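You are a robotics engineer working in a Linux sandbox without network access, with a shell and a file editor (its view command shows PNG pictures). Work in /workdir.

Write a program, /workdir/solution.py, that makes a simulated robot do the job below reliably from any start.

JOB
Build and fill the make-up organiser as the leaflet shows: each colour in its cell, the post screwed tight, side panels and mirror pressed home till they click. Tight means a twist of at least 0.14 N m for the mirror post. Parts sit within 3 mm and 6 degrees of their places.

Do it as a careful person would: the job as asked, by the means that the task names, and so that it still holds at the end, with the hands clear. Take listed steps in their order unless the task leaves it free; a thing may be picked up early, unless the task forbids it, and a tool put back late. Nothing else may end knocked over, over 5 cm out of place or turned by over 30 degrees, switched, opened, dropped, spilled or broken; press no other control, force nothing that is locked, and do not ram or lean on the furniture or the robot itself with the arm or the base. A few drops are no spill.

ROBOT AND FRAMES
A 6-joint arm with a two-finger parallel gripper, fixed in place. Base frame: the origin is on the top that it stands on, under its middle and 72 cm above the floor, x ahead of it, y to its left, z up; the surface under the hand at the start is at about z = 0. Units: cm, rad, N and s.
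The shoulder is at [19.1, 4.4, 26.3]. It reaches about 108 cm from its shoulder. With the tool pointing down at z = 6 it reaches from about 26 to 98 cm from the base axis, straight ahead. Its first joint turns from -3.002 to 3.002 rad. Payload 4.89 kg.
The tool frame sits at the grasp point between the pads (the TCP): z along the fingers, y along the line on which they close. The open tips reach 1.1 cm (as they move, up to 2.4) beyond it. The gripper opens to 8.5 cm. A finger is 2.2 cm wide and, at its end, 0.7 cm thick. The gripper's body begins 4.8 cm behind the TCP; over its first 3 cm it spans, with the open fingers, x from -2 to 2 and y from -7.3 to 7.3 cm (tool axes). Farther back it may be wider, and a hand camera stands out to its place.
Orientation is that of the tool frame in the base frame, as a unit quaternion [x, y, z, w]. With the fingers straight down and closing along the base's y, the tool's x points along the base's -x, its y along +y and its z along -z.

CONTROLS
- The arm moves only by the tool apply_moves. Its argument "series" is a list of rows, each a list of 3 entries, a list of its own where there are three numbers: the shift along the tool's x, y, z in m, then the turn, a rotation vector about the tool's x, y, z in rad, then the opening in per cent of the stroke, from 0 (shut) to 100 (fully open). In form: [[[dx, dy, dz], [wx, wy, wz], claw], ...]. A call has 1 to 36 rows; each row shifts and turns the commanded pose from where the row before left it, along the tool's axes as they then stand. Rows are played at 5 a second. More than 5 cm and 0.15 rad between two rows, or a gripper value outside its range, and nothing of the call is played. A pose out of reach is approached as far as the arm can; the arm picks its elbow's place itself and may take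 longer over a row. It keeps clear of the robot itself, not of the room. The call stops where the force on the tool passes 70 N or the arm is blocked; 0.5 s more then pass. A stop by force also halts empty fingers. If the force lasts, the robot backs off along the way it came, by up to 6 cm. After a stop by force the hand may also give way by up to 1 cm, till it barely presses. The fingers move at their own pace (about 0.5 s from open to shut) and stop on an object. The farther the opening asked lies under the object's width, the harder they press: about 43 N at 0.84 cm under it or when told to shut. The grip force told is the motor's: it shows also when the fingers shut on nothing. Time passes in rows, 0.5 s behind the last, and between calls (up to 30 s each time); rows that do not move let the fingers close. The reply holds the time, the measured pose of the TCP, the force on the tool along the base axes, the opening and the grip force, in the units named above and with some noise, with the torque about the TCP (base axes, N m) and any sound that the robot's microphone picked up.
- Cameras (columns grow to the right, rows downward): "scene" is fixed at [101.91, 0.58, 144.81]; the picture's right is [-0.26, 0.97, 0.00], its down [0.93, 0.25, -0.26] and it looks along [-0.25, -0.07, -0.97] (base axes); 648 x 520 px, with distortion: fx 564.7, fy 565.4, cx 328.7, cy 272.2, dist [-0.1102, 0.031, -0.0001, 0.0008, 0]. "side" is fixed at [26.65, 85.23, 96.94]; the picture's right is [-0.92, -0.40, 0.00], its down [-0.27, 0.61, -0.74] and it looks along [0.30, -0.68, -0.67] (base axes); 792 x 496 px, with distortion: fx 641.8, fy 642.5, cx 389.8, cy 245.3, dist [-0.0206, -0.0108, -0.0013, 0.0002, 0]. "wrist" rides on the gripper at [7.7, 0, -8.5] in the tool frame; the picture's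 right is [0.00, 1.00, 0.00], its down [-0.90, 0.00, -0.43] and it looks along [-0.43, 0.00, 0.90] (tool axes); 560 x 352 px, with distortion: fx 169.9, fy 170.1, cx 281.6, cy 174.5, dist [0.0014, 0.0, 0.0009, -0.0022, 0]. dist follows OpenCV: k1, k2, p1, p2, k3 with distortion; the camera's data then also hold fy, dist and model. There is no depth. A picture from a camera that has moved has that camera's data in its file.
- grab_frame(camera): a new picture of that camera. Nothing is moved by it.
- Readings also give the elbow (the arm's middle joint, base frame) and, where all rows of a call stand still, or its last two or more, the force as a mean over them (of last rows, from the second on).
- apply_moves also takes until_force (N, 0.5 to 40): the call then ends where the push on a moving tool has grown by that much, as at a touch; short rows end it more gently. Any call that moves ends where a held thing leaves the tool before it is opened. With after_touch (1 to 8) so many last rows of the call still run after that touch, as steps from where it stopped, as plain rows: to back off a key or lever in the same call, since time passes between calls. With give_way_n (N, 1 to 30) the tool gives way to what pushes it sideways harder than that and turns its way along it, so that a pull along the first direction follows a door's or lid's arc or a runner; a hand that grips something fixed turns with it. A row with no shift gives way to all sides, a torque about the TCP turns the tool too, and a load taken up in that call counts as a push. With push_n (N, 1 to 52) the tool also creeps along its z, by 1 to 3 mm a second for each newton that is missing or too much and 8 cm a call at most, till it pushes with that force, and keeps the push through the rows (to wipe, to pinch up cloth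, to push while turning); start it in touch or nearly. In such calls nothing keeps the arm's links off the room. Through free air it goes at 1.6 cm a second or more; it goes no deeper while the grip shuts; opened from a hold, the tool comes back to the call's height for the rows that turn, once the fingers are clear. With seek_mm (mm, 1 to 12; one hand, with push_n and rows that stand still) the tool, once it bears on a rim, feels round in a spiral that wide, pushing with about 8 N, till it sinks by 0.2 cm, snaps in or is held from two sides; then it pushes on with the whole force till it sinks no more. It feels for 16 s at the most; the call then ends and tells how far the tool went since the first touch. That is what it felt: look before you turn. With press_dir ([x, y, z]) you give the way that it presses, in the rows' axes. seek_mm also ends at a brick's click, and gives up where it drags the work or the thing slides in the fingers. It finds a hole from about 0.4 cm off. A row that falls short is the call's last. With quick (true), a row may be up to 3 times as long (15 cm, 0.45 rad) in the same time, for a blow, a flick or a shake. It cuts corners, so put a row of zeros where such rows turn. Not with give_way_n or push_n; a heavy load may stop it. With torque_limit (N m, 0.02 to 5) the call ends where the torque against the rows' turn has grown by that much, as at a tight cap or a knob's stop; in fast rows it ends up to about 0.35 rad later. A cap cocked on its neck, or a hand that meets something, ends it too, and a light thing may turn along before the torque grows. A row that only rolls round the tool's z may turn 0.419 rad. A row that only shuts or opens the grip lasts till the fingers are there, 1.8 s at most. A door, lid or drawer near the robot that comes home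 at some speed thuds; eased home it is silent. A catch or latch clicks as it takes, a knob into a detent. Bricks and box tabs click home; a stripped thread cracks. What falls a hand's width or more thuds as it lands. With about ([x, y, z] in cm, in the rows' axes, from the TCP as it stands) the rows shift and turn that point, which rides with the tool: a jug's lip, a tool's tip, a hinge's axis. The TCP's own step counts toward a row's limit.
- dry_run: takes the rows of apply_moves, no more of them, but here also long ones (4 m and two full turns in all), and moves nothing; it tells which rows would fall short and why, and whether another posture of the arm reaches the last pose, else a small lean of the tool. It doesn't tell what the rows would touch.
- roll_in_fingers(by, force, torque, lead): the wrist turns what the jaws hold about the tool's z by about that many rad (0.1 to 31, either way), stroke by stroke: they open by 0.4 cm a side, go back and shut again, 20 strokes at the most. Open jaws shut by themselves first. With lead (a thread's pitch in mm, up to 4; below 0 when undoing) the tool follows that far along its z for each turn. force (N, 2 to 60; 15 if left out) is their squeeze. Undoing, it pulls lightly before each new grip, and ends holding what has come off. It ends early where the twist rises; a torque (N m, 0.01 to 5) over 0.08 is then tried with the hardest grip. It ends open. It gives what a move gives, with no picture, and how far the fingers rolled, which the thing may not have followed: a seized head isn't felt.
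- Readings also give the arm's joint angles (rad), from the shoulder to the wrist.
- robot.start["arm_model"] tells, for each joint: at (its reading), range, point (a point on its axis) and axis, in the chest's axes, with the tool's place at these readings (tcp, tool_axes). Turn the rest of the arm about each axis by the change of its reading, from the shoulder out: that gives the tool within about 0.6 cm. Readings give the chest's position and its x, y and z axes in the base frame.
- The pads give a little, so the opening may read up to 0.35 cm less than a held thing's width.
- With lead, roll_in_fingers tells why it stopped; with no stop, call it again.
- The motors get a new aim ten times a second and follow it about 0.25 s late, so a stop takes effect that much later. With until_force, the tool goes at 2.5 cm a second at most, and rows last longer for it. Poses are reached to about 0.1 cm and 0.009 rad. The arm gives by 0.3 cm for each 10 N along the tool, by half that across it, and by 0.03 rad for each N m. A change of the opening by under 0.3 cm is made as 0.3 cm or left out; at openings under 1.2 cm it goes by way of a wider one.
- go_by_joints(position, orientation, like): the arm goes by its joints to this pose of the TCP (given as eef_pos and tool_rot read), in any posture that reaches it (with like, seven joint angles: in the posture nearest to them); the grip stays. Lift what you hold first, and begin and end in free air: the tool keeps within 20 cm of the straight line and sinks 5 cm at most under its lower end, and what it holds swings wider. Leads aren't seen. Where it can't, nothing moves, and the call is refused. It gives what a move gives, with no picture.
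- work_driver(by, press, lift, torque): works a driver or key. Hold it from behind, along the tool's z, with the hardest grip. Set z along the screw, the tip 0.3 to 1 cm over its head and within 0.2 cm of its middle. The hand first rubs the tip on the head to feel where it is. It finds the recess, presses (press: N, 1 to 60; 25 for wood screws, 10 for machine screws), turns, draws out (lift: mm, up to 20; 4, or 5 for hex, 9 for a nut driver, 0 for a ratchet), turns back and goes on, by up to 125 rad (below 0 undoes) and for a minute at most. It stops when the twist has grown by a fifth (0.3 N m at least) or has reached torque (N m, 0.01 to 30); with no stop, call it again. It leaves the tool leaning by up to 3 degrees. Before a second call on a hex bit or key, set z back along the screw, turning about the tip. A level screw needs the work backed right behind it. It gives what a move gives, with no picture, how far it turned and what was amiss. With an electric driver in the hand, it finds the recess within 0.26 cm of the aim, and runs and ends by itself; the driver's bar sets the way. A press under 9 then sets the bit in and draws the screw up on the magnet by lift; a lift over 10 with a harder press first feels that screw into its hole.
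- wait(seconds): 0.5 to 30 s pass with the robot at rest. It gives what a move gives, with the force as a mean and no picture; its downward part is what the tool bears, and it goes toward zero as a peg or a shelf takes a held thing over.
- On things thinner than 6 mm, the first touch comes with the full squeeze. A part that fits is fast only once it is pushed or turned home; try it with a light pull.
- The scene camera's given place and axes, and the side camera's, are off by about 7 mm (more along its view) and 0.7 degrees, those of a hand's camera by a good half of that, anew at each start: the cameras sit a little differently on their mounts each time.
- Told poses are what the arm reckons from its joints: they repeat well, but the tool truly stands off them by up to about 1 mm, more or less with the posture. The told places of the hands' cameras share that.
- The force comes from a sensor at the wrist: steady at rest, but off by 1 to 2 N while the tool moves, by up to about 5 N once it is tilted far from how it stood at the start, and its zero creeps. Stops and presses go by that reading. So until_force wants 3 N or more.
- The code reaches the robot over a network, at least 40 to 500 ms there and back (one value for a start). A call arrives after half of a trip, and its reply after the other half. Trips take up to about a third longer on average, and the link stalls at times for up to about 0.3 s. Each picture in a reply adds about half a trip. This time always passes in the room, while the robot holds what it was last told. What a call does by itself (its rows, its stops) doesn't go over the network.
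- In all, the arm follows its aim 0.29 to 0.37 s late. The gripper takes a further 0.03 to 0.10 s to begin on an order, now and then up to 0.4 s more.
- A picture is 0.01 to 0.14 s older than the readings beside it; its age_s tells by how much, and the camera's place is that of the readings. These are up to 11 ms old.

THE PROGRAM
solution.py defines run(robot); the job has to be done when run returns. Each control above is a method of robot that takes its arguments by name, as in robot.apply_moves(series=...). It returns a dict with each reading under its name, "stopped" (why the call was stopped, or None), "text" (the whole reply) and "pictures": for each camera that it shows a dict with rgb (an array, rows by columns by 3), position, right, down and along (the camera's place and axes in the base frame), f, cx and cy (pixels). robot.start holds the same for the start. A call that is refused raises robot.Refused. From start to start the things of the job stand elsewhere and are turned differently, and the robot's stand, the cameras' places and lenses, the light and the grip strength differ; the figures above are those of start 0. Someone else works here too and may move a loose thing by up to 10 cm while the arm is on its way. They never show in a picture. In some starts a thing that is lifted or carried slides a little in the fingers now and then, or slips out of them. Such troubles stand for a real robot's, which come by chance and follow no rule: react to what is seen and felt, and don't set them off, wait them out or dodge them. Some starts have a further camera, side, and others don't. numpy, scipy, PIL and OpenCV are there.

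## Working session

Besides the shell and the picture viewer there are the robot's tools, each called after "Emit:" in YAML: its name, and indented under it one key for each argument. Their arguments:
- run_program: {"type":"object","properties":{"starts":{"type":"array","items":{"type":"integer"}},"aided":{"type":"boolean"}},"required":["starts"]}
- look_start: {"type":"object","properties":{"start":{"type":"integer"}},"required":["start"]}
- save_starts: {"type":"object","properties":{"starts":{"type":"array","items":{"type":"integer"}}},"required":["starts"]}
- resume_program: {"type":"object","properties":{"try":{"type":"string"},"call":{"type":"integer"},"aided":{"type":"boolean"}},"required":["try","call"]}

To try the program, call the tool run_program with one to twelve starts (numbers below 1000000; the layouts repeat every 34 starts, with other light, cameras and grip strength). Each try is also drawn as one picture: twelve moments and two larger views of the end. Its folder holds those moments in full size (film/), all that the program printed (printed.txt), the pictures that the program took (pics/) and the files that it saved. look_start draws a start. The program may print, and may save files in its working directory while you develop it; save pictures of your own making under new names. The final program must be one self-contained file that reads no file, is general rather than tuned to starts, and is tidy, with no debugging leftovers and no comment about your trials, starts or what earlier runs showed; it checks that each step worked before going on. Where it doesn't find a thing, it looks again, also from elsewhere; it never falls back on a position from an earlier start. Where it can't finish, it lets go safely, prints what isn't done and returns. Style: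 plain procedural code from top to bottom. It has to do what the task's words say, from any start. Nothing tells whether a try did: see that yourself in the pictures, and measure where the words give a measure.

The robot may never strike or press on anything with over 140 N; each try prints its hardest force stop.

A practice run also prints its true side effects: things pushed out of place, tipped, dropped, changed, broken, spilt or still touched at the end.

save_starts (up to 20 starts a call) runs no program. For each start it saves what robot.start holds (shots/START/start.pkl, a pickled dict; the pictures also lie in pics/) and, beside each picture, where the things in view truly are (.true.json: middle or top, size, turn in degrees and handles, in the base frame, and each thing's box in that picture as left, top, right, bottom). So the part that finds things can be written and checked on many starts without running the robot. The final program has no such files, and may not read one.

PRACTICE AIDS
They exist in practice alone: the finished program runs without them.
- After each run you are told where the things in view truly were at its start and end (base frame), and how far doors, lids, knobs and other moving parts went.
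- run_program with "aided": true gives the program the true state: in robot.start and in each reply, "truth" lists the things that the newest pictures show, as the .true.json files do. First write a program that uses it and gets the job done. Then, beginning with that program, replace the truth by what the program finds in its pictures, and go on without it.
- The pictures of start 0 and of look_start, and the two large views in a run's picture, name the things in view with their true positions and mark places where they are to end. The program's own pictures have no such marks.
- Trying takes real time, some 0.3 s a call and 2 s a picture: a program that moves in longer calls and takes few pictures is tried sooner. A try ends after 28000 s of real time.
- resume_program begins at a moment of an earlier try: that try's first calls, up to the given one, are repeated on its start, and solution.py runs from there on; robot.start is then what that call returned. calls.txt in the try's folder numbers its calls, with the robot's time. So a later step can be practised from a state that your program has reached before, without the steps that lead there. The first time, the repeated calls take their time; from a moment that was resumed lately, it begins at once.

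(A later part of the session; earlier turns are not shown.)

```bash
cd /workdir/dev; cat src/40_vision.py src/45_search.py
```

```text
# ---------------------------------------------------------------------------------------------
# Pictures, and fitting a thing's edges to them

def new_view(job, camera, picture):
    """A picture with its camera's pose, and the distance at which the robot blocks each pixel."""
    told = frame(picture['position'])
    told[:3, :3] = Rotation.from_matrix(np.transpose([picture[k] for k in ('right', 'down', 'along')])).as_matrix()
    view = Record(camera=camera, told=told, pose=told @ job.mounts[camera], lens=np.array(picture['dist'], float),
                  focal=np.array([picture['f'], picture['fy']]), centre=np.array([picture['cx'], picture['cy']]),
                  soft=cv2.GaussianBlur(picture['rgb'].astype(np.float32), (0, 0), 0.6), edges={})
    view.tints = np.log(view.soft + 8) @ np.array([[1, 0, 1 / 3], [-1, -1, 1 / 3], [0, 1, 1 / 3]], np.float32)
    view.glare = np.clip((cv2.dilate(view.soft.max(2), None) - 225) / 25, 0, 1)
    height, width = view.soft.shape[:2]
    pixels = np.mgrid[1:width + 1:3, 1:height + 1:3].T.astype(float)
    flat = cv2.undistortPoints(((pixels - view.centre) / view.focal).reshape(-1, 1, 2), np.eye(3), view.lens)
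    rays = unit(np.insert(flat[:, 0], 2, 1, axis=1)) @ view.pose[:3, :3].T
    balls = placed(hand_balls(job.width), job.tool)
    balls = balls[:-5] if camera == 'wrist' else np.vstack([balls, arm_balls(job.arm, job.joints[None])[0]])
    towards = balls[:, :3] - view.pose[:3, 3]
    along = rays @ towards.T
    hits = (along > 0) & ((towards ** 2).sum(1) - along ** 2 < (balls[:, 3] + 0.01 * along) ** 2)
    blocked = np.where(hits, along - balls[:, 3] / 2, 1e3).min(1).reshape(pixels.shape[:2])
    view.blocked = blocked.repeat(3, 0).repeat(3, 1)
    return view


def look(job, camera='wrist'):
    return new_view(job, camera, job.robot.grab_frame(camera=camera)['pictures'][camera])


def project(view, points):
    local = (points - view.pose[:3, 3]) @ view.pose[:3, :3]
    depth = np.maximum(local[..., 2], 0.1)
    x, y = local[..., 0] / depth, local[..., 1] / depth
    k1, k2, p1, p2, k3 = view.lens
    square = np.minimum(x * x + y * y, 6)
    radial = 1 + square * (k1 + square * (k2 + square * k3))
    return np.stack([x * radial + 2 * p1 * x * y + p2 * (square + 2 * x * x),
                     y * radial + 2 * p2 * x * y + p1 * (square + 2 * y * y)], -1) * view.focal + view.centre


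def pixels_per_cm(view, point):
    return view.focal[0] / norm(point - view.pose[:3, 3])


def at_pixels(image, pixels):
    column, row = np.moveaxis(np.clip(pixels + 0.5, 0, np.array(image.shape[1::-1]) - 1).astype(int), -1, 0)
    return image[row, column]


def in_sight(view, points, solids):
    """Which points lie in the picture, hidden neither by the robot nor by a (thing, pose) of solids."""
    eye = view.pose[:3, 3]
    pixels = project(view, points)
    far, rays = norm(points - eye, axis=-1), unit(points - eye)
    seen = ((pixels > 4) & (pixels < np.array(view.soft.shape[1::-1]) - 5)).all(-1)
    seen &= far < at_pixels(view.blocked, pixels)
    for thing, pose in solids:
        near = seen & (norm(np.cross(rays, place_of(pose, thing.middle) - eye), axis=1) < thing.radius)
        if near.any():
            seen[near] = first_hit(thing.shapes, place_of(inv(pose), eye), rays[near] @ pose[:3, :3]) > far[near] - 0.2
    return seen


def seen_edges(view, thing, pose, others):
    """The thing's edge points that the view shows: in its own frame, as pixels, and their normals there."""
    grazed = outlines(thing.shapes, place_of(inv(pose), view.pose[:3, 3]), 0.25)
    points, ways = (np.concatenate(pair) for pair in zip(thing.edges, grazed))
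    pixels = project(view, apply(pose, points))
    along = project(view, apply(pose, points + 0.1 * ways)) - pixels
    seen = in_sight(view, apply(pose, points), [(thing, pose)] + others) & (norm(along, axis=1) > 0.08)
    return points[seen], pixels[seen], unit(along[seen]) @ [[0, 1], [-1, 0]]


def find_steps(view, pixels, normals, reach):
    """How far along each normal the colour changes most, and how clear that step is (0 to 1)."""
    shifts = np.arange(-reach - 1, reach + 1.01, 0.5)
    probes = pixels[:, None] + shifts[:, None] * normals[:, None]
    beside = (normals @ [[0, -1], [1, 0]])[:, None]
    colours = sum(cv2.remap(view.soft, (probes + k * beside).astype(np.float32), None, cv2.INTER_CUBIC,
                            borderMode=cv2.BORDER_REPLICATE) for k in (-1, 0, 1)) / 3
    slopes = norm(colours[:, 2:] - colours[:, :-2], axis=2)
    peaks = (slopes[:, 1:-1] >= slopes[:, :-2]) & (slopes[:, 1:-1] > slopes[:, 2:])
    best = (peaks * slopes[:, 1:-1] * np.exp(-0.85 * (shifts[2:-2] / reach) ** 2)).argmax(1)
    each = np.arange(len(pixels))
    before, top, after = (slopes[each, best + k] for k in (0, 1, 2))
    offsets = shifts[best + 2] + 0.25 * np.clip((before - after) / np.minimum(before - 2 * top + after, -1e-6), -2, 2)
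    contrast = top / (colours[each, best + 2].mean(1) + 30)
    return offsets, np.clip((contrast - 0.04) / 0.12, 0, 1) * peaks[each, best]


def fit(views, thing, pose, slack, reaches, others=(), pivot=None, mount=None):
    """Moves the pose till the thing's edges lie on those in the views.

    slack says how far it may be off along and about the pivot's axes (its own, if none is given),
    reaches how far edges are looked for in each round. A camera's mount, if given, is corrected
    along with it. Returns the pose and the share of the edges in sight that were matched.
    """
    first = pivot = pose if pivot is None else pivot
    offset, share = inv(pivot) @ pose, 0.0
    stiffness = 1 / np.concatenate([slack, [1, 1, 1, 0.05, 0.05, 0.05]]) ** 2
    for reach in reaches:
        found = []
        for view in views:
            points, pixels, normals = seen_edges(view, thing, pose, list(others))
            if len(points):
                world = apply(pose, points)
                scale = pixels_per_cm(view, world.mean(0))
                span = int(np.clip(reach * scale + 0.5, 2, 12))
                offsets, weights = find_steps(view, pixels, normals, span)
                pulls = np.stack([((project(view, world + 0.01 * axis) - pixels) * normals).sum(1) / 0.01
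                                  for axis in (X, Y, Z)], 1)
                own, seen = pulls @ pivot[:3, :3], -pulls @ view.pose[:3, :3] * (mount is not None)
                slopes = np.hstack([own, np.cross(apply(offset, points), own),
                                    seen, np.cross(apply(inv(view.pose), world), seen)])
                found.append((slopes, offsets, weights, 0 * weights + span / 4,
                              0.6 + 0.03 * scale + 0.4 * at_pixels(view.glare, pixels)))
        if not found:
            return pose, 0.0
        slopes, offsets, weights, scatter, leeway = (np.concatenate(column) for column in zip(*found))
        drift = np.concatenate([twist(inv(first) @ pivot), np.zeros(6)])
        step = np.zeros(12)
        for tolerance in np.outer([2, 1.4, 1, 1, 1], scatter):
            trust = weights / (1 + ((offsets - slopes @ step) / tolerance) ** 2) ** 2
            step = np.linalg.solve(slopes.T @ (slopes * trust[:, None]) + np.diag(stiffness),
                                   slopes.T @ (offsets * trust) - stiffness * drift)
        pivot = pivot @ frame(step[:3], step[3:6])
        pose = pivot @ offset
        facing = unit(slopes[:, :3] @ pivot[:3, :3].T)[:, :2]
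        matched = facing.T @ (facing * (weights * (np.abs(offsets - slopes @ step) < leeway))[:, None])
        share = np.sqrt(max(np.linalg.det(matched), 0) / np.linalg.det(facing.T @ facing + 3 * np.eye(2)))
        if mount is not None:
            mount[:] = mount @ frame(step[6:9], step[9:])
            for view in views:
                view.pose = view.told @ mount
    return pose, share


# ---------------------------------------------------------------------------------------------
# Searching for a thing by its colours and edges

# A tint is log(red / green), log(blue / green) and the mean log brightness, less those of the base's wood.
# Each paint has a tint in light and one in shade, a scatter about them, and a range of brightness.
PAINTS = dict(
    wood=((0, 0), (0.13, -0.28), 0.04, -1.1, 0.4), board=((0.055, 0.015), (0.13, -0.12), 0.045, -1.1, 0.2),
    white=((-0.14, 0.3), (-0.02, 0.15), 0.07, -1, 1), sage=((-0.36, 0.18), (-0.13, 0.08), 0.07, -1.4, 0.3),
    purple=((0.08, 0.42), (0.13, 0.36), 0.09, -1.1, -0.2), rose=((0.05, 0.27), (0.26, 0.15), 0.06, -1.3, 0.4),
    brass=((0.07, -0.28), (0.28, -0.85), 0.1, -1.5, -0.2), red=((0.55, 0.2), (1.15, 0.3), 0.16, -1.6, -0.3),
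    pink=((0.22, 0.42), (0.38, 0.32), 0.1, -0.8, 0.4), orange=((0.38, -0.22), (0.5, -0.75), 0.13, -1.2, 0),
    blue=((-0.1, 0.5), (-0.55, 0.95), 0.15, -1.4, 0), teal=((-0.55, 0.22), (-1.3, 0.25), 0.12, -1.3, 0),
    yellow=((0.02, -0.42), (0.06, -1.15), 0.13, -0.9, 0.3), glass=None)
FOUND, SURE, CERTAIN = 0.17, 0.3, 0.55       # merits of a fit: worth a closer look, good to act on, beyond doubt
WAYS = unit(np.vstack([spin(np.arange(8) * np.pi / 8)[:, :3, 0], spin(np.arange(8) * np.pi / 4)[:, :3, 0] + Z, Z]))


def likeness(job, view, pixels, paint):
    """How much the pixels look like the paint (0 to 1)."""
    if paint == 'glass':
        return 1 - likeness(job, view, pixels, 'brass')
    wood, doubt = job.balances[view.camera]
    light, shade, scatter, darkest, brightest = (np.array(value) for value in PAINTS[paint])
    tints = at_pixels(view.tints, pixels) - wood
    hue, way = tints[..., :2] - light, shade - light
    hue -= np.clip(hue @ way / (way @ way), 0, 1)[..., None] * way
    excess = tints[..., 2] - np.clip(tints[..., 2], darkest, brightest)
    scatter = scatter + doubt + 0.1 * at_pixels(view.glare, pixels)
    return 1 / (1 + ((hue ** 2).sum(-1) / scatter ** 2 + (excess / 0.2) ** 2) ** 2)


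def seen_skin(view, thing, pose, others):
    """The points of the thing's skin that the view shows, in its own frame, and their paints."""
    points, normals = apply(pose, thing.points), thing.normals @ pose[:3, :3].T
    seen = (unit(view.pose[:3, 3] - points) * normals).sum(1) > 0.25
    seen[seen] = in_sight(view, points[seen], [(thing, pose)] + others)
    return thing.points[seen], thing.paints[seen]


def balance(job, views):
    """Takes the base's wood as the measure of a camera's colours."""
    base, tints = job.base, []
    for view in views:
        points, paints = seen_skin(view, base, base.pose, standing(job, base))
        pixels = project(view, apply(base.pose, points[paints == 'wood']))
        tints.append(at_pixels(view.tints, pixels[at_pixels(view.glare, pixels) < 0.9]))
    tints = np.concatenate(tints)
    job.balances[views[0].camera] = np.median(tints[tints[:, 2] > np.quantile(tints[:, 2], 0.25)], axis=0), 0


def thinned(points, most):
    return points[np.linspace(0, len(points) - 1, min(most, len(points))).astype(int)]


def agreement(job, views, skins, poses, most=200):
    """The share of the skin in each view that shows its paint, for a pose or a stack of them."""
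    logs = weights = 0
    for paint in set(np.concatenate([paints for _, paints in skins])):
        total = count = 0
        for view, (points, paints) in zip(views, skins):
            own = points[paints == paint]
            if len(own):
                total += len(own) * likeness(job, view, project(view, apply(poses, thinned(own, most))), paint).mean(-1)
                count += len(own)
        logs, weights = logs + np.log((total + 0.3) / (count + 2) + 0.02) * count ** 0.5, weights + count ** 0.5
    return np.exp(logs / weights) if weights else 0.0


def edge_map(view, blur):
    """Each pixel's edge as a complex number: its strength, at twice its angle."""
    blur = 0.7 * 1.5 ** round(max(0, np.log(blur / 0.7) / np.log(1.5)))
    if blur not in view.edges:
        shades = view.soft / (cv2.blur(view.soft.mean(2), (3, 3))[..., None] + 30)
        down, right = np.gradient(shades, axis=(0, 1))
        edges = -((right + 1j * down) ** 2).sum(2)
        edges *= np.clip((np.sqrt(np.abs(edges)) - 0.04) / 0.12, 0, 1) / (np.abs(edges) + 1e-9)
        edges = cv2.GaussianBlur(np.dstack([edges.real, edges.imag]), (0, 0), blur) @ [1, 1j] * max(1, 0.8 * blur)
        view.edges[blur] = (edges / np.maximum(np.abs(edges), 1)).astype(np.complex64)
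    return view.edges[blur]


def clues(job, views, grid, step, paints):
    """For each point of the grid: how much the views show an edge along each of WAYS, and each paint."""
    sums, weights = np.zeros((len(WAYS) + len(paints),) + grid.shape[:3], np.float32), 0.3
    for view in views:
        scale, pixels = step * pixels_per_cm(view, grid.mean((0, 1, 2))), project(view, grid)
        weight = in_sight(view, grid, []) * np.float32(min(1, scale / 2.5))
        edges = (at_pixels(edge_map(view, 0.5 * scale), pixels).conj() * weight).astype(np.complex64)
        slopes = np.array(np.gradient(pixels @ [1, 1j], axis=(2, 1, 0)), np.complex64)
        for k, way in enumerate(WAYS.astype(np.complex64)):
            along = np.tensordot(way, slopes, 1) + 1e-6
            sums[k] += (edges * along / along.conj()).real
        for k, paint in enumerate(paints):
            sums[len(WAYS) + k] += weight * likeness(job, view, pixels, paint)
        weights = weights + weight
    return np.maximum(sums / weights, 0)


def candidates(job, views, thing, centre, reach, count):
    """The likeliest poses in which the thing could rest within reach of the centre."""
    step = max(0.5, thing.radius / 14, reach / 50)
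    rim, levels = int(thing.radius / step) + 1, int(np.ptp(thing.heights) / step) + 1
    tall = max(np.ptp(apply(rest, thing.points)[:, 2]) for rest in thing.rests) + 0.6
    side = np.arange(-int(reach / step) - rim, int(reach / step) + rim + 1)
    z, y, x = np.meshgrid(np.arange(levels + int(tall / step) + 2), side, side, indexing='ij')
    grid = np.stack([x, y, z], -1) * step + (*centre[:2], thing.heights[0])
    paints = [paint for paint in PAINTS if paint in thing.paints and paint != 'glass']
    filled = solid_gaps(grid, standing(job, thing)) < 0.1
    signs = (clues(job, views, grid, step, paints) * ~filled).ravel()
    tops = cv2.dilate((grid[..., 2] * filled).max(0), np.ones((rim, rim)))
    allowed = ((grid[..., 2] < tops + 0.8) & (np.maximum(np.abs(x), np.abs(y)) * step < reach))[:levels]
    strides = np.array([1, len(side), len(side) ** 2, z.size])
    first = rim * (1 + len(side))

    def mean_sign(points, channels):
        cells = np.column_stack([np.round(points / step).astype(int), channels]) @ strides + first
        total = np.zeros(allowed.size - 2 * first, np.float32)
        for cell in np.unique(cells):
            total += signs[cell:cell + len(total)]
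        return total / len(np.unique(cells))

    found = []
    for rest in thing.rests:
        sweep = 2 * np.pi / (len(thing.turns) if abs(rest[2, 2]) > 0.99 else 1)
        for turned in spin(np.arange(0, sweep, 1.2 * step / thing.radius)) @ rest:
            pose = turned @ frame(-thing.middle)
            pose = raised(pose, -apply(pose, thing.edges[0])[:, 2].min())
            points, ways = (thinned(some, 70) for some in thing.edges)
            score = 0.15 + mean_sign(apply(pose, points), np.abs(ways @ pose[:3, :3].T @ WAYS.T).argmax(1))
            for k, paint in enumerate(paints):
                points = thinned(thing.points[(thing.paints == paint) & (thing.normals @ pose[2, :3] > -0.3)], 24)
                if len(points):
                    score *= (0.1 + mean_sign(apply(pose, points), [len(WAYS) + k] * len(points))) ** (1 / len(paints))
            score = np.pad(score, first).reshape(allowed.shape) * allowed
            for _ in range(4):
                _, row, column = best = np.unravel_index(score.argmax(), score.shape)
                found.append((score[best], frame(grid[best]) @ pose))
                score[:, max(0, row - rim):row + rim, max(0, column - rim):column + rim] = 0
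    poses = []
    for _, pose in sorted(found, key=lambda pair: -pair[0]):
        near = [other for other in poses if norm(place_of(other - pose, thing.middle)) < 1.5 * thing.radius]
        if len(poses) < count and len(near) < 6:
            if all(np.any(misplacement(thing, pose, other) > (3 * step, 0.4)) for other in near):
                poses.append(pose)
    return poses


def misplacement(thing, pose, goal):
    """How far, and by what angle, a thing at this pose is from the goal, or from what looks the same."""
    angle = norm(twist(inv(goal @ thing.turns) @ pose)[:, 3:], axis=1).min()
    if len(thing.turns) > 2:
        angle = np.arccos(np.clip(pose[:3, 2] @ goal[:3, 2], -1, 1))
    return np.array([norm(place_of(pose, thing.middle) - place_of(goal, thing.middle)), angle])


def unclaimed(view, solids, centre, reach, hiding=()):
    """The view, blind along the edges that the solids within reach of the centre account for."""
    claimed = np.zeros(view.blocked.shape, np.uint8)
    solids = [solid for solid in solids if solid_gaps(centre[None], [solid], reach + 4) < reach + 4]
    for thing, pose in solids:
        column, row = np.round(seen_edges(view, thing, pose, solids + list(hiding))[1]).astype(int).T
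        claimed[row, column] = 1
    size = 5 if pixels_per_cm(view, centre) > 8 else 3
    claimed = cv2.dilate(claimed, cv2.getStructuringElement(cv2.MORPH_ELLIPSE, (size, size)))
    return Record(**dict(vars(view), blocked=view.blocked * (1 - claimed)))


def ground(point, solids):
    """The height of what lies under the point."""
    drops = [first_hit(thing.shapes, place_of(inv(pose), point), -pose[2:3, :3])[0] for thing, pose in solids]
    return point[2] - min(drops + [point[2]])


def slid(views, thing, pose, others, reaches=(0.5, 0.3, 0.15)):
    """Fits a thing by sliding and turning it on the level."""
    return fit(views, thing, pose, [1, 1, 0.002, 0.001, 0.001, 0.1], reaches, others, frame(place_of(pose, thing.middle)))


def rest_gap(thing, poses, others, most):
    """How far the thing floats over what is around it; negative as far as it is sunk into another."""
    points = apply(poses, thinned(thing.edges[0], most))
    return np.minimum(solid_gaps(points, others, 2), np.maximum(points[..., 2], 0)).min(-1)


def shaken(job, views, thing, pose, others, spreads):
    """Tries poses all about this one, by each spread in turn, and closes in on those that show and rest best."""
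    for spread in spreads:
        pivot = frame(place_of(pose, thing.middle))
        edges = [[thinned(some, 70) for some in seen_edges(view, thing, pose, others)] for view in views]
        skins = [seen_skin(view, thing, pose, others) for view in views]
        steps = job.dice.normal(size=(150, 6)) * spread / np.repeat([1, 0.8 * thing.radius], 3)
        for _ in range(3):
            trials = pivot @ frame(steps[:, :3], steps[:, 3:]) @ inv(pivot) @ pose
            score = np.ones(len(trials))
            for view, (points, _, normals) in zip(views, edges):
                signs = at_pixels(edge_map(view, 0.3 * spread * pixels_per_cm(view, pivot[:3, 3])),
                                  project(view, apply(trials, points)))
                score += np.maximum(-(signs.conj() * (normals @ [1, 1j]) ** 2).real, 0).sum(1)
            score *= np.sqrt(agreement(job, views, skins, trials, 25))
            score /= 1 + 0.3 * np.maximum(np.abs(rest_gap(thing, trials, others, 40)) - 0.15, 0)
            best = steps[np.argsort(score)[-15:]]
            steps = best.mean(0) + job.dice.normal(size=(150, 15)) @ (best - best.mean(0)) * 0.3
        pose = pivot @ frame(*np.split(best.mean(0), 2)) @ inv(pivot) @ pose
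    return pose


def levelled(thing, pose, others):
    """The thing turned about its middle onto its nearest face or side, and set on what is under it."""
    if len(thing.turns) > 2 and abs(pose[2, 2]) < 0.99:
        pose = pose @ spin(-np.arctan2(pose[2, 0], pose[2, 1]))
    up = pose[2, :3]
    axis = np.cross(np.round(up / np.abs(up).max() * 0.5001), up)
    pose = pose @ frame(thing.middle, unit(axis) * np.arcsin(min(norm(axis), 1))) @ frame(-thing.middle)
    return raised(pose, ground(place_of(pose, thing.middle), others) - apply(pose, thing.edges[0])[:, 2].min())


def settled(views, thing, pose, others):
    """Fits a thing closely from this pose on: level and on the ground if it nearly is."""
    pose, _ = fit(views, thing, pose, [1, 1, 1, 0.2, 0.2, 0.2], (0.2, 0.15, 0.15), others, pose @ frame(thing.middle))
    level = levelled(thing, pose, others)
    return slid(views, thing, level, others, (0.2, 0.15))[0] if np.all(misplacement(thing, pose, level) < (0.25, 0.08)) else pose


def merit(job, views, thing, pose, others):
    """How well the thing at this pose shows in the views (0 to 1); less if it is tilted, floats or is sunk in another."""
    worth = agreement(job, views, [seen_skin(view, thing, pose, others) for view in views], pose)
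    worth = min(worth, 0.45 + 0.5 * worth) * (1 if pose[2, 2] > 0.99 else 0.85)
    worth /= 1 + 2 * max(abs(rest_gap(thing, pose, others, 400)) - 0.2, 0)
    worth *= max(0, 1 - 2 * np.mean(solid_gaps(apply(pose, thing.points - 0.15 * thing.normals), others) < 0))
    if worth < FOUND:
        return worth / 2
    bare = [unclaimed(view, others, place_of(pose, thing.middle), thing.radius, [(thing, pose)]) for view in views]
    return worth * fit(bare, thing, pose, np.full(6, 1e-4), [0], others)[1]


def look_alikes(thing, pose):
    """The thing turned over or round on the spot."""
    turns = [2 * X] + ([] if len(thing.turns) > 1 else [2 * Y, 2 * Z] + [Z, -Z] * bool(thing.half[1] > thing.half[0]))
    centre = thing.points.mean(0)
    return pose @ frame(centre, QUARTER * np.array(turns)) @ frame(-centre)


def find(job, views, thing, centre, reach, likely=()):
    """Looks for the thing at the likely poses and, unless it is there beyond doubt, within reach of the centre.

    A pose that is turned or placed like a likely one is favoured. Returns whether the thing is found.
    """
    others, found = standing(job, thing) + in_hand(job), []

    def weigh(pose):
        worth = merit(job, views, thing, pose, others)
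        length = sum(len(seen_edges(view, thing, pose, others)[0]) for view in views)
        favour = max([np.cumprod(misplacement(thing, pose, other)[::-1] < (0.1, 0.6)).sum() for other in likely] + [0])
        found.append(Record(pose=pose, merit=worth, rank=worth * length ** 0.4 * 1.15 ** favour))

    def best(count):
        return sorted(found, key=lambda trial: -trial.rank)[:count]

    def refine(pose, spreads):
        weigh(settled(views, thing, shaken(job, views, thing, pose, others, spreads), others))

    flat = len(thing.rests) == 1
    for pose in likely:
        weigh(slid(views, thing, pose, others)[0])
        if not flat:
            refine(pose, (0.5, 0.25))
    if not found or best(1)[0].merit < CERTAIN:
        bare = [unclaimed(view, others, centre, 1.4 * reach) for view in views]
        for k, pose in enumerate(candidates(job, bare, thing, centre, reach, 10 if flat else 30)):
            if k > 2 and best(1)[0].merit > CERTAIN:
                break
            if flat:
                weigh(slid(views, thing, raised(pose, -pose[2, 3]), others, (1.5, 0.9, 0.6, 0.3, 0.15))[0])
            else:
                refine(pose, (0.8, 0.35))
    if flat:
        for shift in (1.1, 0.55, 0.5):
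            for pose in best(1)[0].pose @ frame(shift * np.array([X, -X, Y, -Y])):
                weigh(slid(views, thing, pose, others, (0.3, 0.15, 0.15))[0])
    else:
        for trial in best(3):
            refine(trial.pose, (0.5, 0.25))
        pose = best(1)[0].pose
        for other in [levelled(thing, pose, others), *look_alikes(thing, pose)]:
            refine(other, (0.5, 0.25))
    thing.merit = best(1)[0].merit
    if thing.merit > FOUND:
        thing.pose = best(1)[0].pose
    return thing.merit > FOUND
```

```bash
cd /workdir/dev; cat src/50_plan.py src/55_grips.py src/60_survey.py src/70_choose.py
```

```text
# ---------------------------------------------------------------------------------------------
# Keeping clear

CRUISE = 17                                  # a height at which the empty hand passes over any loose part


def standing(job, but=None):
    """(thing, pose) of everything that has been found and isn't in the hand."""
    return [(thing, thing.pose) for thing in job.things
            if thing.pose is not None and thing is not but and thing is not job.held]


def in_hand(job):
    return [(job.held, job.tool @ job.hold)] if job.held else []


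def obstacles(job, but=None):
    return standing(job, but) + job.unseen


def solid_gaps(points, solids, margin=1.0):
    """How far points lie from the nearest solid, as far as that is within the margin."""
    least = np.full(points.shape[:-1], np.inf)
    for thing, pose in solids:
        local = apply(inv(pose), points)
        near = (np.abs(local - thing.middle) - thing.half).max(-1) < margin
        least[near] = np.minimum(least[near], distance(thing.shapes, local[near]))
    return least


def gaps(balls, solids):
    """How near each set of balls comes to the table or to one of the solids, up to 2 cm."""
    centres, radii = balls[..., :3], balls[..., 3]
    return (np.minimum(solid_gaps(centres, solids, radii + 2), centres[..., 2]) - radii).min(-1, initial=2)


def room(job, tools, balls, solids):
    """The gap left by the hand and the arm at each tool pose (below 0 if out of reach), and the joint angles."""
    gap, joints = gaps(placed(balls, tools), solids), np.zeros((len(tools), 6))
    free = gap > 0
    if free.any():
        joints[free], reached = solve_joints(job.arm, tools[free])
        arm_gap = gaps(arm_balls(job.arm, joints[free]), solids) - 0.5
        gap[free] = np.where(reached, np.minimum(gap[free], arm_gap), -1)
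    return gap, joints


def moving_balls(job):
    balls = hand_balls(max(job.width, job.opening))
    if job.held is None:
        return balls
    return np.vstack([balls, np.insert(apply(job.hold, job.held.points[::2]), 3, 0.8, axis=1)])


def hoisted(job, pose, height):
    """The joint angles that bring the pose up to this height, drawn in as far as the reach asks."""
    inward = unit((job.arm.points[0] - pose[:3, 3]) * (1, 1, 0))
    poses = frame(np.outer(np.arange(0, 16, 0.5), inward)) @ raised(pose, max(0, height - pose[2, 3]))
    joints, reached = solve_joints(job.arm, poses)
    return joints[reached.argmax()]


def travel(job, goal):
    """Goes up, across and down to the goal, no higher than it takes to clear everything."""
    balls, solids = moving_balls(job), obstacles(job)
    empty_and_far = job.held is None and norm((goal - job.aim)[:2, 3]) > 12
    for height in np.arange(max(min(job.aim[2, 3], goal[2, 3]), CRUISE * empty_and_far), 45, 2):
        ends = np.array([hoisted(job, pose, height) for pose in (job.aim, goal)])
        fine = posture(job.arm, np.linspace(*ends, 20))[0]
        steps = twist(inv(fine[:-1]) @ fine[1:])
        count = int(20 * max(norm(steps[:, :3], axis=1).max() / 4, norm(steps[:, 3:], axis=1).max() / 0.14)) + 1
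        joints = np.linspace(*ends, 3 * count + 1)
        path = posture(job.arm, joints)[0]
        if min(gaps(placed(balls, path), solids).min(), gaps(arm_balls(job.arm, joints), solids).min()) > 1.5:
            break
    rise = line(job.aim, path[0], 3) if height > job.aim[2, 3] else path[:0]
    fall = line(path[-1], goal, 3) if height > goal[2, 3] else line(path[-4], goal, 4.5)
    across = path[3::3] if height > goal[2, 3] else path[3:-1:3]
    follow(job, [*rise, *across, *fall, goal])


def vantage(job, point, far, heading, pitch=0.0):
    """A free pose from which the hand's camera sees the point from this far, turned and pitched about as asked."""
    turns, pitches = (each.ravel() for each in np.meshgrid(np.arange(-6, 6) * np.pi / 6, np.arange(-4, 5) / 4))
    tools = frame(point) @ spin(heading + turns) @ DOWN @ frame(turn=np.outer(pitches, Y))
    tools = tools @ frame((0.14 * far - 7.7, 0, 8.5 - far))
    free = room(job, tools, moving_balls(job), obstacles(job))[0] > 1
    if not free.any():
        if far > 60:
            raise Setback('there is no place to look from')
        return vantage(job, point, far + 5, heading, pitch)
    return tools[free][(0.4 * np.abs(turns) + np.abs(pitches - pitch))[free].argmin()]


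def heading_of(pose):
    return np.arctan2(pose[1, 0], pose[0, 0])


# ---------------------------------------------------------------------------------------------
# The steps of the leaflet, and the ways of holding each part

CLOSING = dict(x=spin(QUARTER) @ DOWN, y=DOWN, z=frame(turn=QUARTER * X) @ DOWN)
UPRIGHT, ON_SIDE, ON_END, IN_SLOT = frame(turn=QUARTER * np.array([0 * X, -X, Y, Y]))


def grips(points, closing, width, depth, cost=0.0, final=True, pitches=range(24), corner=False, flips=(0, np.pi)):
    """Grips that close along an axis of the part and reach so deep past a point, pitched in steps of 15 degrees.

    Only a final grip will do for fitting the part. A corner grip holds the point at a corner of the pads.
    """
    return [Record(width=width, cost=cost, final=final,
                   pose=frame(point) @ CLOSING[closing] @ frame(turn=pitch * np.pi / 12 * Y) @ spin(flip)
                   @ frame((side, 0, depth - tip_length(width))))
            for point in points for pitch in pitches for flip in flips for side in ((-1, 1) if corner else (0,))]


def round_grips(height, width, depth, cost=0.0, **more):
    return grips([height * Z], 'y', width, depth, cost, flips=(0,), **more)


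def new_part(name, shapes, turns, home, entry, leeway, holds, board, seats=(), fastening=None, stages=(UPRIGHT,),
             way=-Z, handover=(0, 0, 0)):
    """A part that enters its place along way, for so many cm, till the fingers leave it at home plus handover.

    Stopping less than leeway short of that, it is surely in. stages are the rests in which it can be set down.
    """
    rests = [frame(turn=k * np.pi / 6 * X) for k in (range(7) if turns > 1 else range(-5, 7))]
    rests += [] if turns > 2 else [ON_END, inv(ON_END)][:3 - turns]
    return new_thing(name, shapes, turns, rests, (-1, 7), home=home, entry=entry, leeway=leeway, grips=holds,
                     board=board, seats=seats, way=way, handover=handover, fastening=fastening, stages=stages,
                     known=False, done=False)


def leaflet_steps(left, right):
    """The parts in the order in which the leaflet has them fitted."""
    parts = [new_part('long divider', LONG_SHAPES, 2, frame(TRAY), 2.2, 1.6,
                      grips([(0, 0, 2.2)], 'y', 0.4, 0.8) + grips([(3.8, 0, 2.2)], 'y', 0.4, 0.8, 0.3)
                      + grips([(0, 0, 1.5), (3.8, 0, 1.5)], 'z', 3, 0.1, final=False, corner=True),
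                      left, [LONG_SEAT], stages=(UPRIGHT, IN_SLOT))]
    for x, name in ((-1.9, 'left'), (1.9, 'right')):
        parts.append(new_part(f'{name} short divider', SHORT_SHAPES, 2, frame(TRAY + x * X, QUARTER * Z), 3, 1.6,
                              grips([(1.9, 0, 2.2)], 'y', 0.4, 0.8) + grips([(1.9, 0, 2.6)], 'y', 0.4, 0.5, 0.4)
                              + grips([(1.2, 0, 1.5), (2.6, 0, 1.5)], 'z', 3, 0.1, final=False, corner=True),
                              left, SHORT_SEATS, stages=(UPRIGHT, IN_SLOT)))
    for x, name in ((-3.2, 'left'), (3.2, 'right')):
        parts.append(new_part(f'{name} side panel', SIDE_SHAPES, 2, frame(STAND + (x, 0, -0.8), QUARTER * Z), 0.8, 0.45,
                              grips([(0, 0, 4.4)], 'y', 0.6, 1)
                              + grips([(0, 0, 2.4), (0, 0, 3.6)], 'x', 5.8, 0.15, final=False, corner=True),
                              right, SIDE_SEATS, fastening='click'))
    parts.append(new_part('top panel', TOP_SHAPES, 2, frame(STAND + (ROOF - FLOOR) * Z), 1, 0.6,
                          grips([(0, 0, 0.4)], 'y', 5.8, 0.25) + grips([(2, 0, 0.4)], 'y', 5.8, 0.25, 0.3)
                          + grips([(0, 0, 0.4), (2.5, 0, 0.4)], 'y', 5.8, 0.2, 0.3, corner=True),
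                          right, stages=(UPRIGHT, ON_END)))
    parts.append(new_part('drawer', DRAWER_SHAPES, 1, frame(STAND), 4.1, 0.6,
                          grips([(0, -1.7, 2.2)], 'x', 5.6, 0.9)
                          + grips([(0, 0, 2.2), (0, 1.5, 2.2)], 'x', 5.6, 0.7, final=False)
                          + grips([(-1.9, 0, 2.2), (1.9, 0, 2.2)], 'y', 5.6, 0.6, final=False),
                          right, fastening='slide', stages=(UPRIGHT, ON_SIDE), way=Y, handover=(0, -2.8, 0.2)))
    for y, row in zip((1.9, -1.9), ROWS):
        for x, colour in zip((-3.8, 0, 3.8), row):
            parts.append(new_part(f'{colour} bottle', bottle_shapes(colour), 24, frame(TRAY + (x, y, 0)), 3, 1.6,
                                  round_grips(6, 1.5, 1.1) + round_grips(4.9, 1.5, 0.6, 0.3)
                                  + round_grips(1.9, 3.06, 0.7, 0.3, final=False)
                                  + round_grips(0.8, 3.06, 0.5, 0.6, final=False),
                                  left, stages=(UPRIGHT, ON_END)))
    parts.append(new_part('brush cup', CUP_SHAPES, 24, frame(RING), 0.6, 0.3,
                          round_grips(5.8, 4.8, 1.2) + round_grips(3.6, 4.8, 0.9, 0.2),
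                          right, stages=(UPRIGHT, ON_END)))
    parts.append(new_part('ring dish', DISH_SHAPES, 24, frame(STAND + (ROOF + 0.8 - FLOOR) * Z), 0.6, 0.3,
                          round_grips(1.4, 4, 0.6) + round_grips(1.4, 4, 0.3, 0.3), right, stages=(UPRIGHT, ON_END)))
    parts.append(new_part('mirror post', POST_SHAPES, 24, frame(STUD), 1.15, 0.75,
                          round_grips(8.6, 2.4, 0.9, pitches=[0]) + round_grips(8.6, 2.4, 0.5, final=False)
                          + round_grips(5.5, 1.15, 0.4, final=False), right, [POST_SEAT], fastening='screw'))
    parts.append(new_part('mirror', MIRROR_SHAPES, 1, frame(STUD + 9.5 * Z), 1.2, 0.75,
                          grips([(0, 0, 9.2)], 'y', 1, 1) + grips([(0, 0, 0.8)], 'x', 1.6, 0.5, 0.3),
                          right, [MIRROR_SEAT], fastening='click'))
    return parts


def new_job(robot):
    wood = np.array([0.19, -0.38, 5.1]), 0.1        # any pale wood, till the base has been seen
    job = Record(robot=robot, arm=arm_model(robot.start), held=None, opening=STROKE, clicked=False, unseen=[],
                 dice=np.random.default_rng(0),
                 mounts=dict(wrist=np.eye(4), scene=np.eye(4)), balances=dict(wrist=wood, scene=wood),
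                 base=new_thing('base', BASE_SHAPES), leaflet=new_thing('leaflet', LEAFLET_SHAPES),
                 boards=[new_thing('left board', LEFT_BOARD_SHAPES, side=-1),
                         new_thing('right board', RIGHT_BOARD_SHAPES, side=1)])
    job.parts = leaflet_steps(*job.boards)
    job.things = [new_thing('stand', ROBOT_STAND_SHAPES, pose=np.eye(4)), job.base, job.leaflet, *job.boards, *job.parts]
    read(job, robot.start)
    job.aim = job.tool
    return job


# ---------------------------------------------------------------------------------------------
# Finding the kit

def find_base(job):
    """Finds the base in the fixed camera's picture, swinging the arm aside if it is in the way."""
    axis = frame(job.arm.points[0])
    start = raised(job.aim, max(0, 36 - job.aim[2, 3]))
    for swing in (0, 0.6, -0.6, 1.2):
        if swing:
            move(job, raised(job.aim, start[2, 3] - job.aim[2, 3]))
            travel(job, axis @ spin(swing * np.sign(-job.arm.at[0])) @ inv(axis) @ start)
        view = look(job, 'scene')
        if find(job, [view], job.base, 30 * X, 75) and job.base.merit > SURE:
            balance(job, [view])
            return view
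    raise Setback('the base is nowhere to be seen')


def calibrate(job):
    """Finds how both cameras sit on their mounts, from views of the base from all sides while it stays in place."""
    base = job.base
    find_base(job)
    job.layout = job.leaflet.pose = sighted = base.pose
    job.unseen, aside = [(new_thing('unseen', UNSEEN_SHAPES), job.layout)], job.aim
    for _ in range(4):
        before, views = sighted, []
        for turn, pitch in ((0, 0), (1, 0.5), (2, 0), (-1, -0.5)):
            travel(job, vantage(job, place_of(before, (-3, 0, FLOOR)), 19, heading_of(before) + turn * QUARTER, pitch))
            views.append(look(job))
        travel(job, aside)
        overview, sighted = find_base(job), base.pose
        if np.any(misplacement(base, sighted, before) > (0.4, 0.02)):
            continue
        balance(job, views)
        find(job, views, base, sighted[:3, 3], 5)
        base.pose, share = fit(views, base, raised(base.pose, -base.pose[2, 3]), [1, 1, 0.002, 0.001, 0.001, 0.1],
                               (1, 0.7, 0.4, 0.3, 0.15, 0.15), mount=job.mounts['wrist'])
        if share > 0.5:
            balance(job, views)
            fit([overview], base, base.pose, np.full(6, 1e-5), (3, 2, 1.2, 0.7, 0.4, 0.4), mount=job.mounts['scene'])
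            job.layout = job.leaflet.pose = base.pose @ inv(sighted) @ job.layout
            return
        job.mounts['wrist'][:] = np.eye(4)
    raise Setback('the base does not show clearly')


def find_board(job, views, board):
    """Finds a board beside the base, turned the same way as that."""
    beside = place_of(job.layout, 30 * board.side * X)
    if find(job, views, board, beside, 15) and board.pose[:3, 0] @ job.layout[:3, 0] < 0:
        find(job, views, board, beside, 15, [board.pose @ spin(np.pi)])


def spot(job, views, part, centre, reach):
    """Looks for the part. It counts as known if it shows clearly, or shows again where it was."""
    before = part.pose
    likely = [] if part.board.pose is None else [part.board.pose @ seat for seat in part.seats]
    likely += [job.base.pose @ part.home] + ([] if before is None else [before])
    find(job, views, part, centre, reach, [pose for pose in likely if norm((pose[:3, 3] - centre)[:2]) < reach])
    again = before is not None and np.all(misplacement(part, part.pose, before) < (0.8, 0.15))
    part.known = part.merit > (FOUND if again else SURE)
    return part.known


def survey(job):
    """Finds the boards to either side of the base, and the parts on and around them."""
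    views = {-1: [], 1: []}
    for side in (1, -1):
        for x, y in ((23, -13), (37, -4)):
            point = place_of(job.layout, (x * side, y, BOARD))
            travel(job, vantage(job, point, 27, heading_of(job.layout) + QUARTER))
            views[side].append(look(job))
        views[-side].append(look(job, 'scene'))
    job.unseen = []
    for board in job.boards:
        find_board(job, views[board.side], board)
        for part in sorted(job.parts, key=lambda part: not len(part.seats)):
            if part.board is board:
                spot(job, views[board.side], part, place_of(job.layout, 30 * board.side * X), 26)


# ---------------------------------------------------------------------------------------------
# Choosing a grip

TAKING, LEAVING = 1.3, 0.8                   # how much wider than the part the fingers open to take it and to leave it
SPARE_PLACES = frame([(x, y, 0) for x in (-9, 0, 9) for y in (-12.5, 13)])      # on the mat, before and behind the base


def lean_costs(tools):
    """What it costs to hold the hand off the vertical. The fingers have to close about level."""
    lean = np.arccos(np.clip(-tools[..., 2, 2], -1, 1))
    return np.where((lean < 1.65) & (np.abs(tools[..., 2, 1]) < 0.45), lean ** 2 + np.abs(tools[..., 2, 1]), np.inf)


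def easiest(job, tools, checks):
    """The cost and the index of the easiest of the tool poses.

    Each check is a shift, a distance back along the fingers, an opening, and solids to keep clear of there.
    """
    costs = lean_costs(tools)
    for shift, back, opening, solids in checks:
        left = np.isfinite(costs)
        if left.any():
            gap, joints = room(job, frame(shift) @ tools[left] @ frame(-back * Z), hand_balls(min(opening, STROKE)), solids)
            winding = 0.002 * np.abs(joints[:, 5] - job.joints[5]) + 0.1 * np.maximum(np.abs(joints[:, 5]) - 2.5, 0)
            costs[left] += np.where(gap > 0.08, 0.4 * np.maximum(0.5 - gap, 0) + winding, np.inf)
    return costs.min(), costs.argmin()


def easiest_take(job, part, grip):
    """The cost of taking the part by this grip, and the best of its like-looking poses to take it in."""
    poses, wide = part.pose @ part.turns, grip.width + TAKING
    others, everything = obstacles(job, part), obstacles(job)
    cost, best = easiest(job, poses @ grip.pose, [(0 * Z, 0, grip.width, others), (3 * Z, 0, grip.width, others),
                                                  *[(0 * Z, back, wide, everything) for back in (0, 1.5, 3.5, 7)]])
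    return cost, poses[best]


def easiest_put(job, part, held_by, width, goals, back):
    """The cost of bringing the part to one of the goals from so far back, and the best of them."""
    others = obstacles(job, part)
    cost, best = easiest(job, goals @ held_by, [(0 * Z, 0, width, others), (back / 2, 0, width, others), (back, 0, width, others),
                                                *[(0 * Z, far, width + LEAVING, others) for far in (0, 1.5, 3.5, 7)]])
    return cost, goals[best]


def choose(job, part, goals, back, final):
    """The easiest grip by which the part can be both taken and brought to one of the goals, if there is any."""
    grips = [grip for grip in part.grips if grip.final or not final]
    poses = np.array([grip.pose for grip in grips])[:, None]
    bounds = (lean_costs(part.pose @ part.turns @ poses).min(1) + lean_costs(goals @ poses).min(1)
              + [grip.cost for grip in grips])
    best = None
    for k in np.argsort(bounds):
        least, grip = best.cost if best else np.inf, grips[k]
        if bounds[k] >= least - 0.05:
            break
        taking, pose = easiest_take(job, part, grip)
        if taking + grip.cost < least:
            putting, goal = easiest_put(job, part, grip.pose, grip.width, goals, back)
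            if taking + putting + grip.cost < least:
                best = Record(cost=taking + putting + grip.cost, grip=grip, pose=pose, goal=goal, final=final)
    return best


def way_home(job, part):
    """The poses in which the fingers may leave the part at its home, and the way back to where it enters."""
    return job.base.pose @ frame(part.handover) @ part.home @ part.turns, job.base.pose[:3, :3] @ (-part.way * (part.entry + 1))


def spare_poses(job, part, rest):
    """Free poses in which the part can be set down in this rest: on the mat, or a thin one on end in a slot of the base."""
    if rest is IN_SLOT:
        poses = job.base.pose @ frame([STAND + (x, 0, -0.8) for x in (-3.2, 3.2)])[:, None] @ spin([QUARTER, -QUARTER])
    else:
        poses = job.layout @ SPARE_PLACES[:, None] @ spin(np.arange(8) * np.pi / 4)
    rests = rest @ spin([0] if rest is UPRIGHT or len(part.turns) == 1 else [0, np.pi]) @ frame(-part.middle)
    rests = raised(rests, -apply(rests, part.edges[0])[..., 2].min(1))
    poses = (poses[:, :, None] @ rests).reshape(-1, 4, 4)
    gap = solid_gaps(apply(raised(poses, 0.1), part.points), obstacles(job, part), 2).min(1)
    return poses[gap > (0.03 if rest is IN_SLOT else 1.5)]


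def first_step(job, part, stages):
    """How to take the part so as to bring it home, at once or by way of these rests; None if there is no way."""
    choice, start = choose(job, part, *way_home(job, part), True), part.pose
    for k, rest in enumerate(stages if choice is None else ()):
        goals = spare_poses(job, part, rest)
        for _ in range(5):
            choice = choose(job, part, goals, 2 * Z, False) if len(goals) else None
            if choice is None:
                break
            part.pose = choice.goal
            onward, part.pose = first_step(job, part, stages[:k]), start
            if onward:
                return choice
            goals, choice = goals[[np.any(misplacement(part, goal, choice.goal) > (1, 0.1)) for goal in goals]], None
    return choice


def plan(job, part):
    choice = first_step(job, part, part.stages)
    if choice is None:
        raise Setback('there is no way to take it')
    return choice
```

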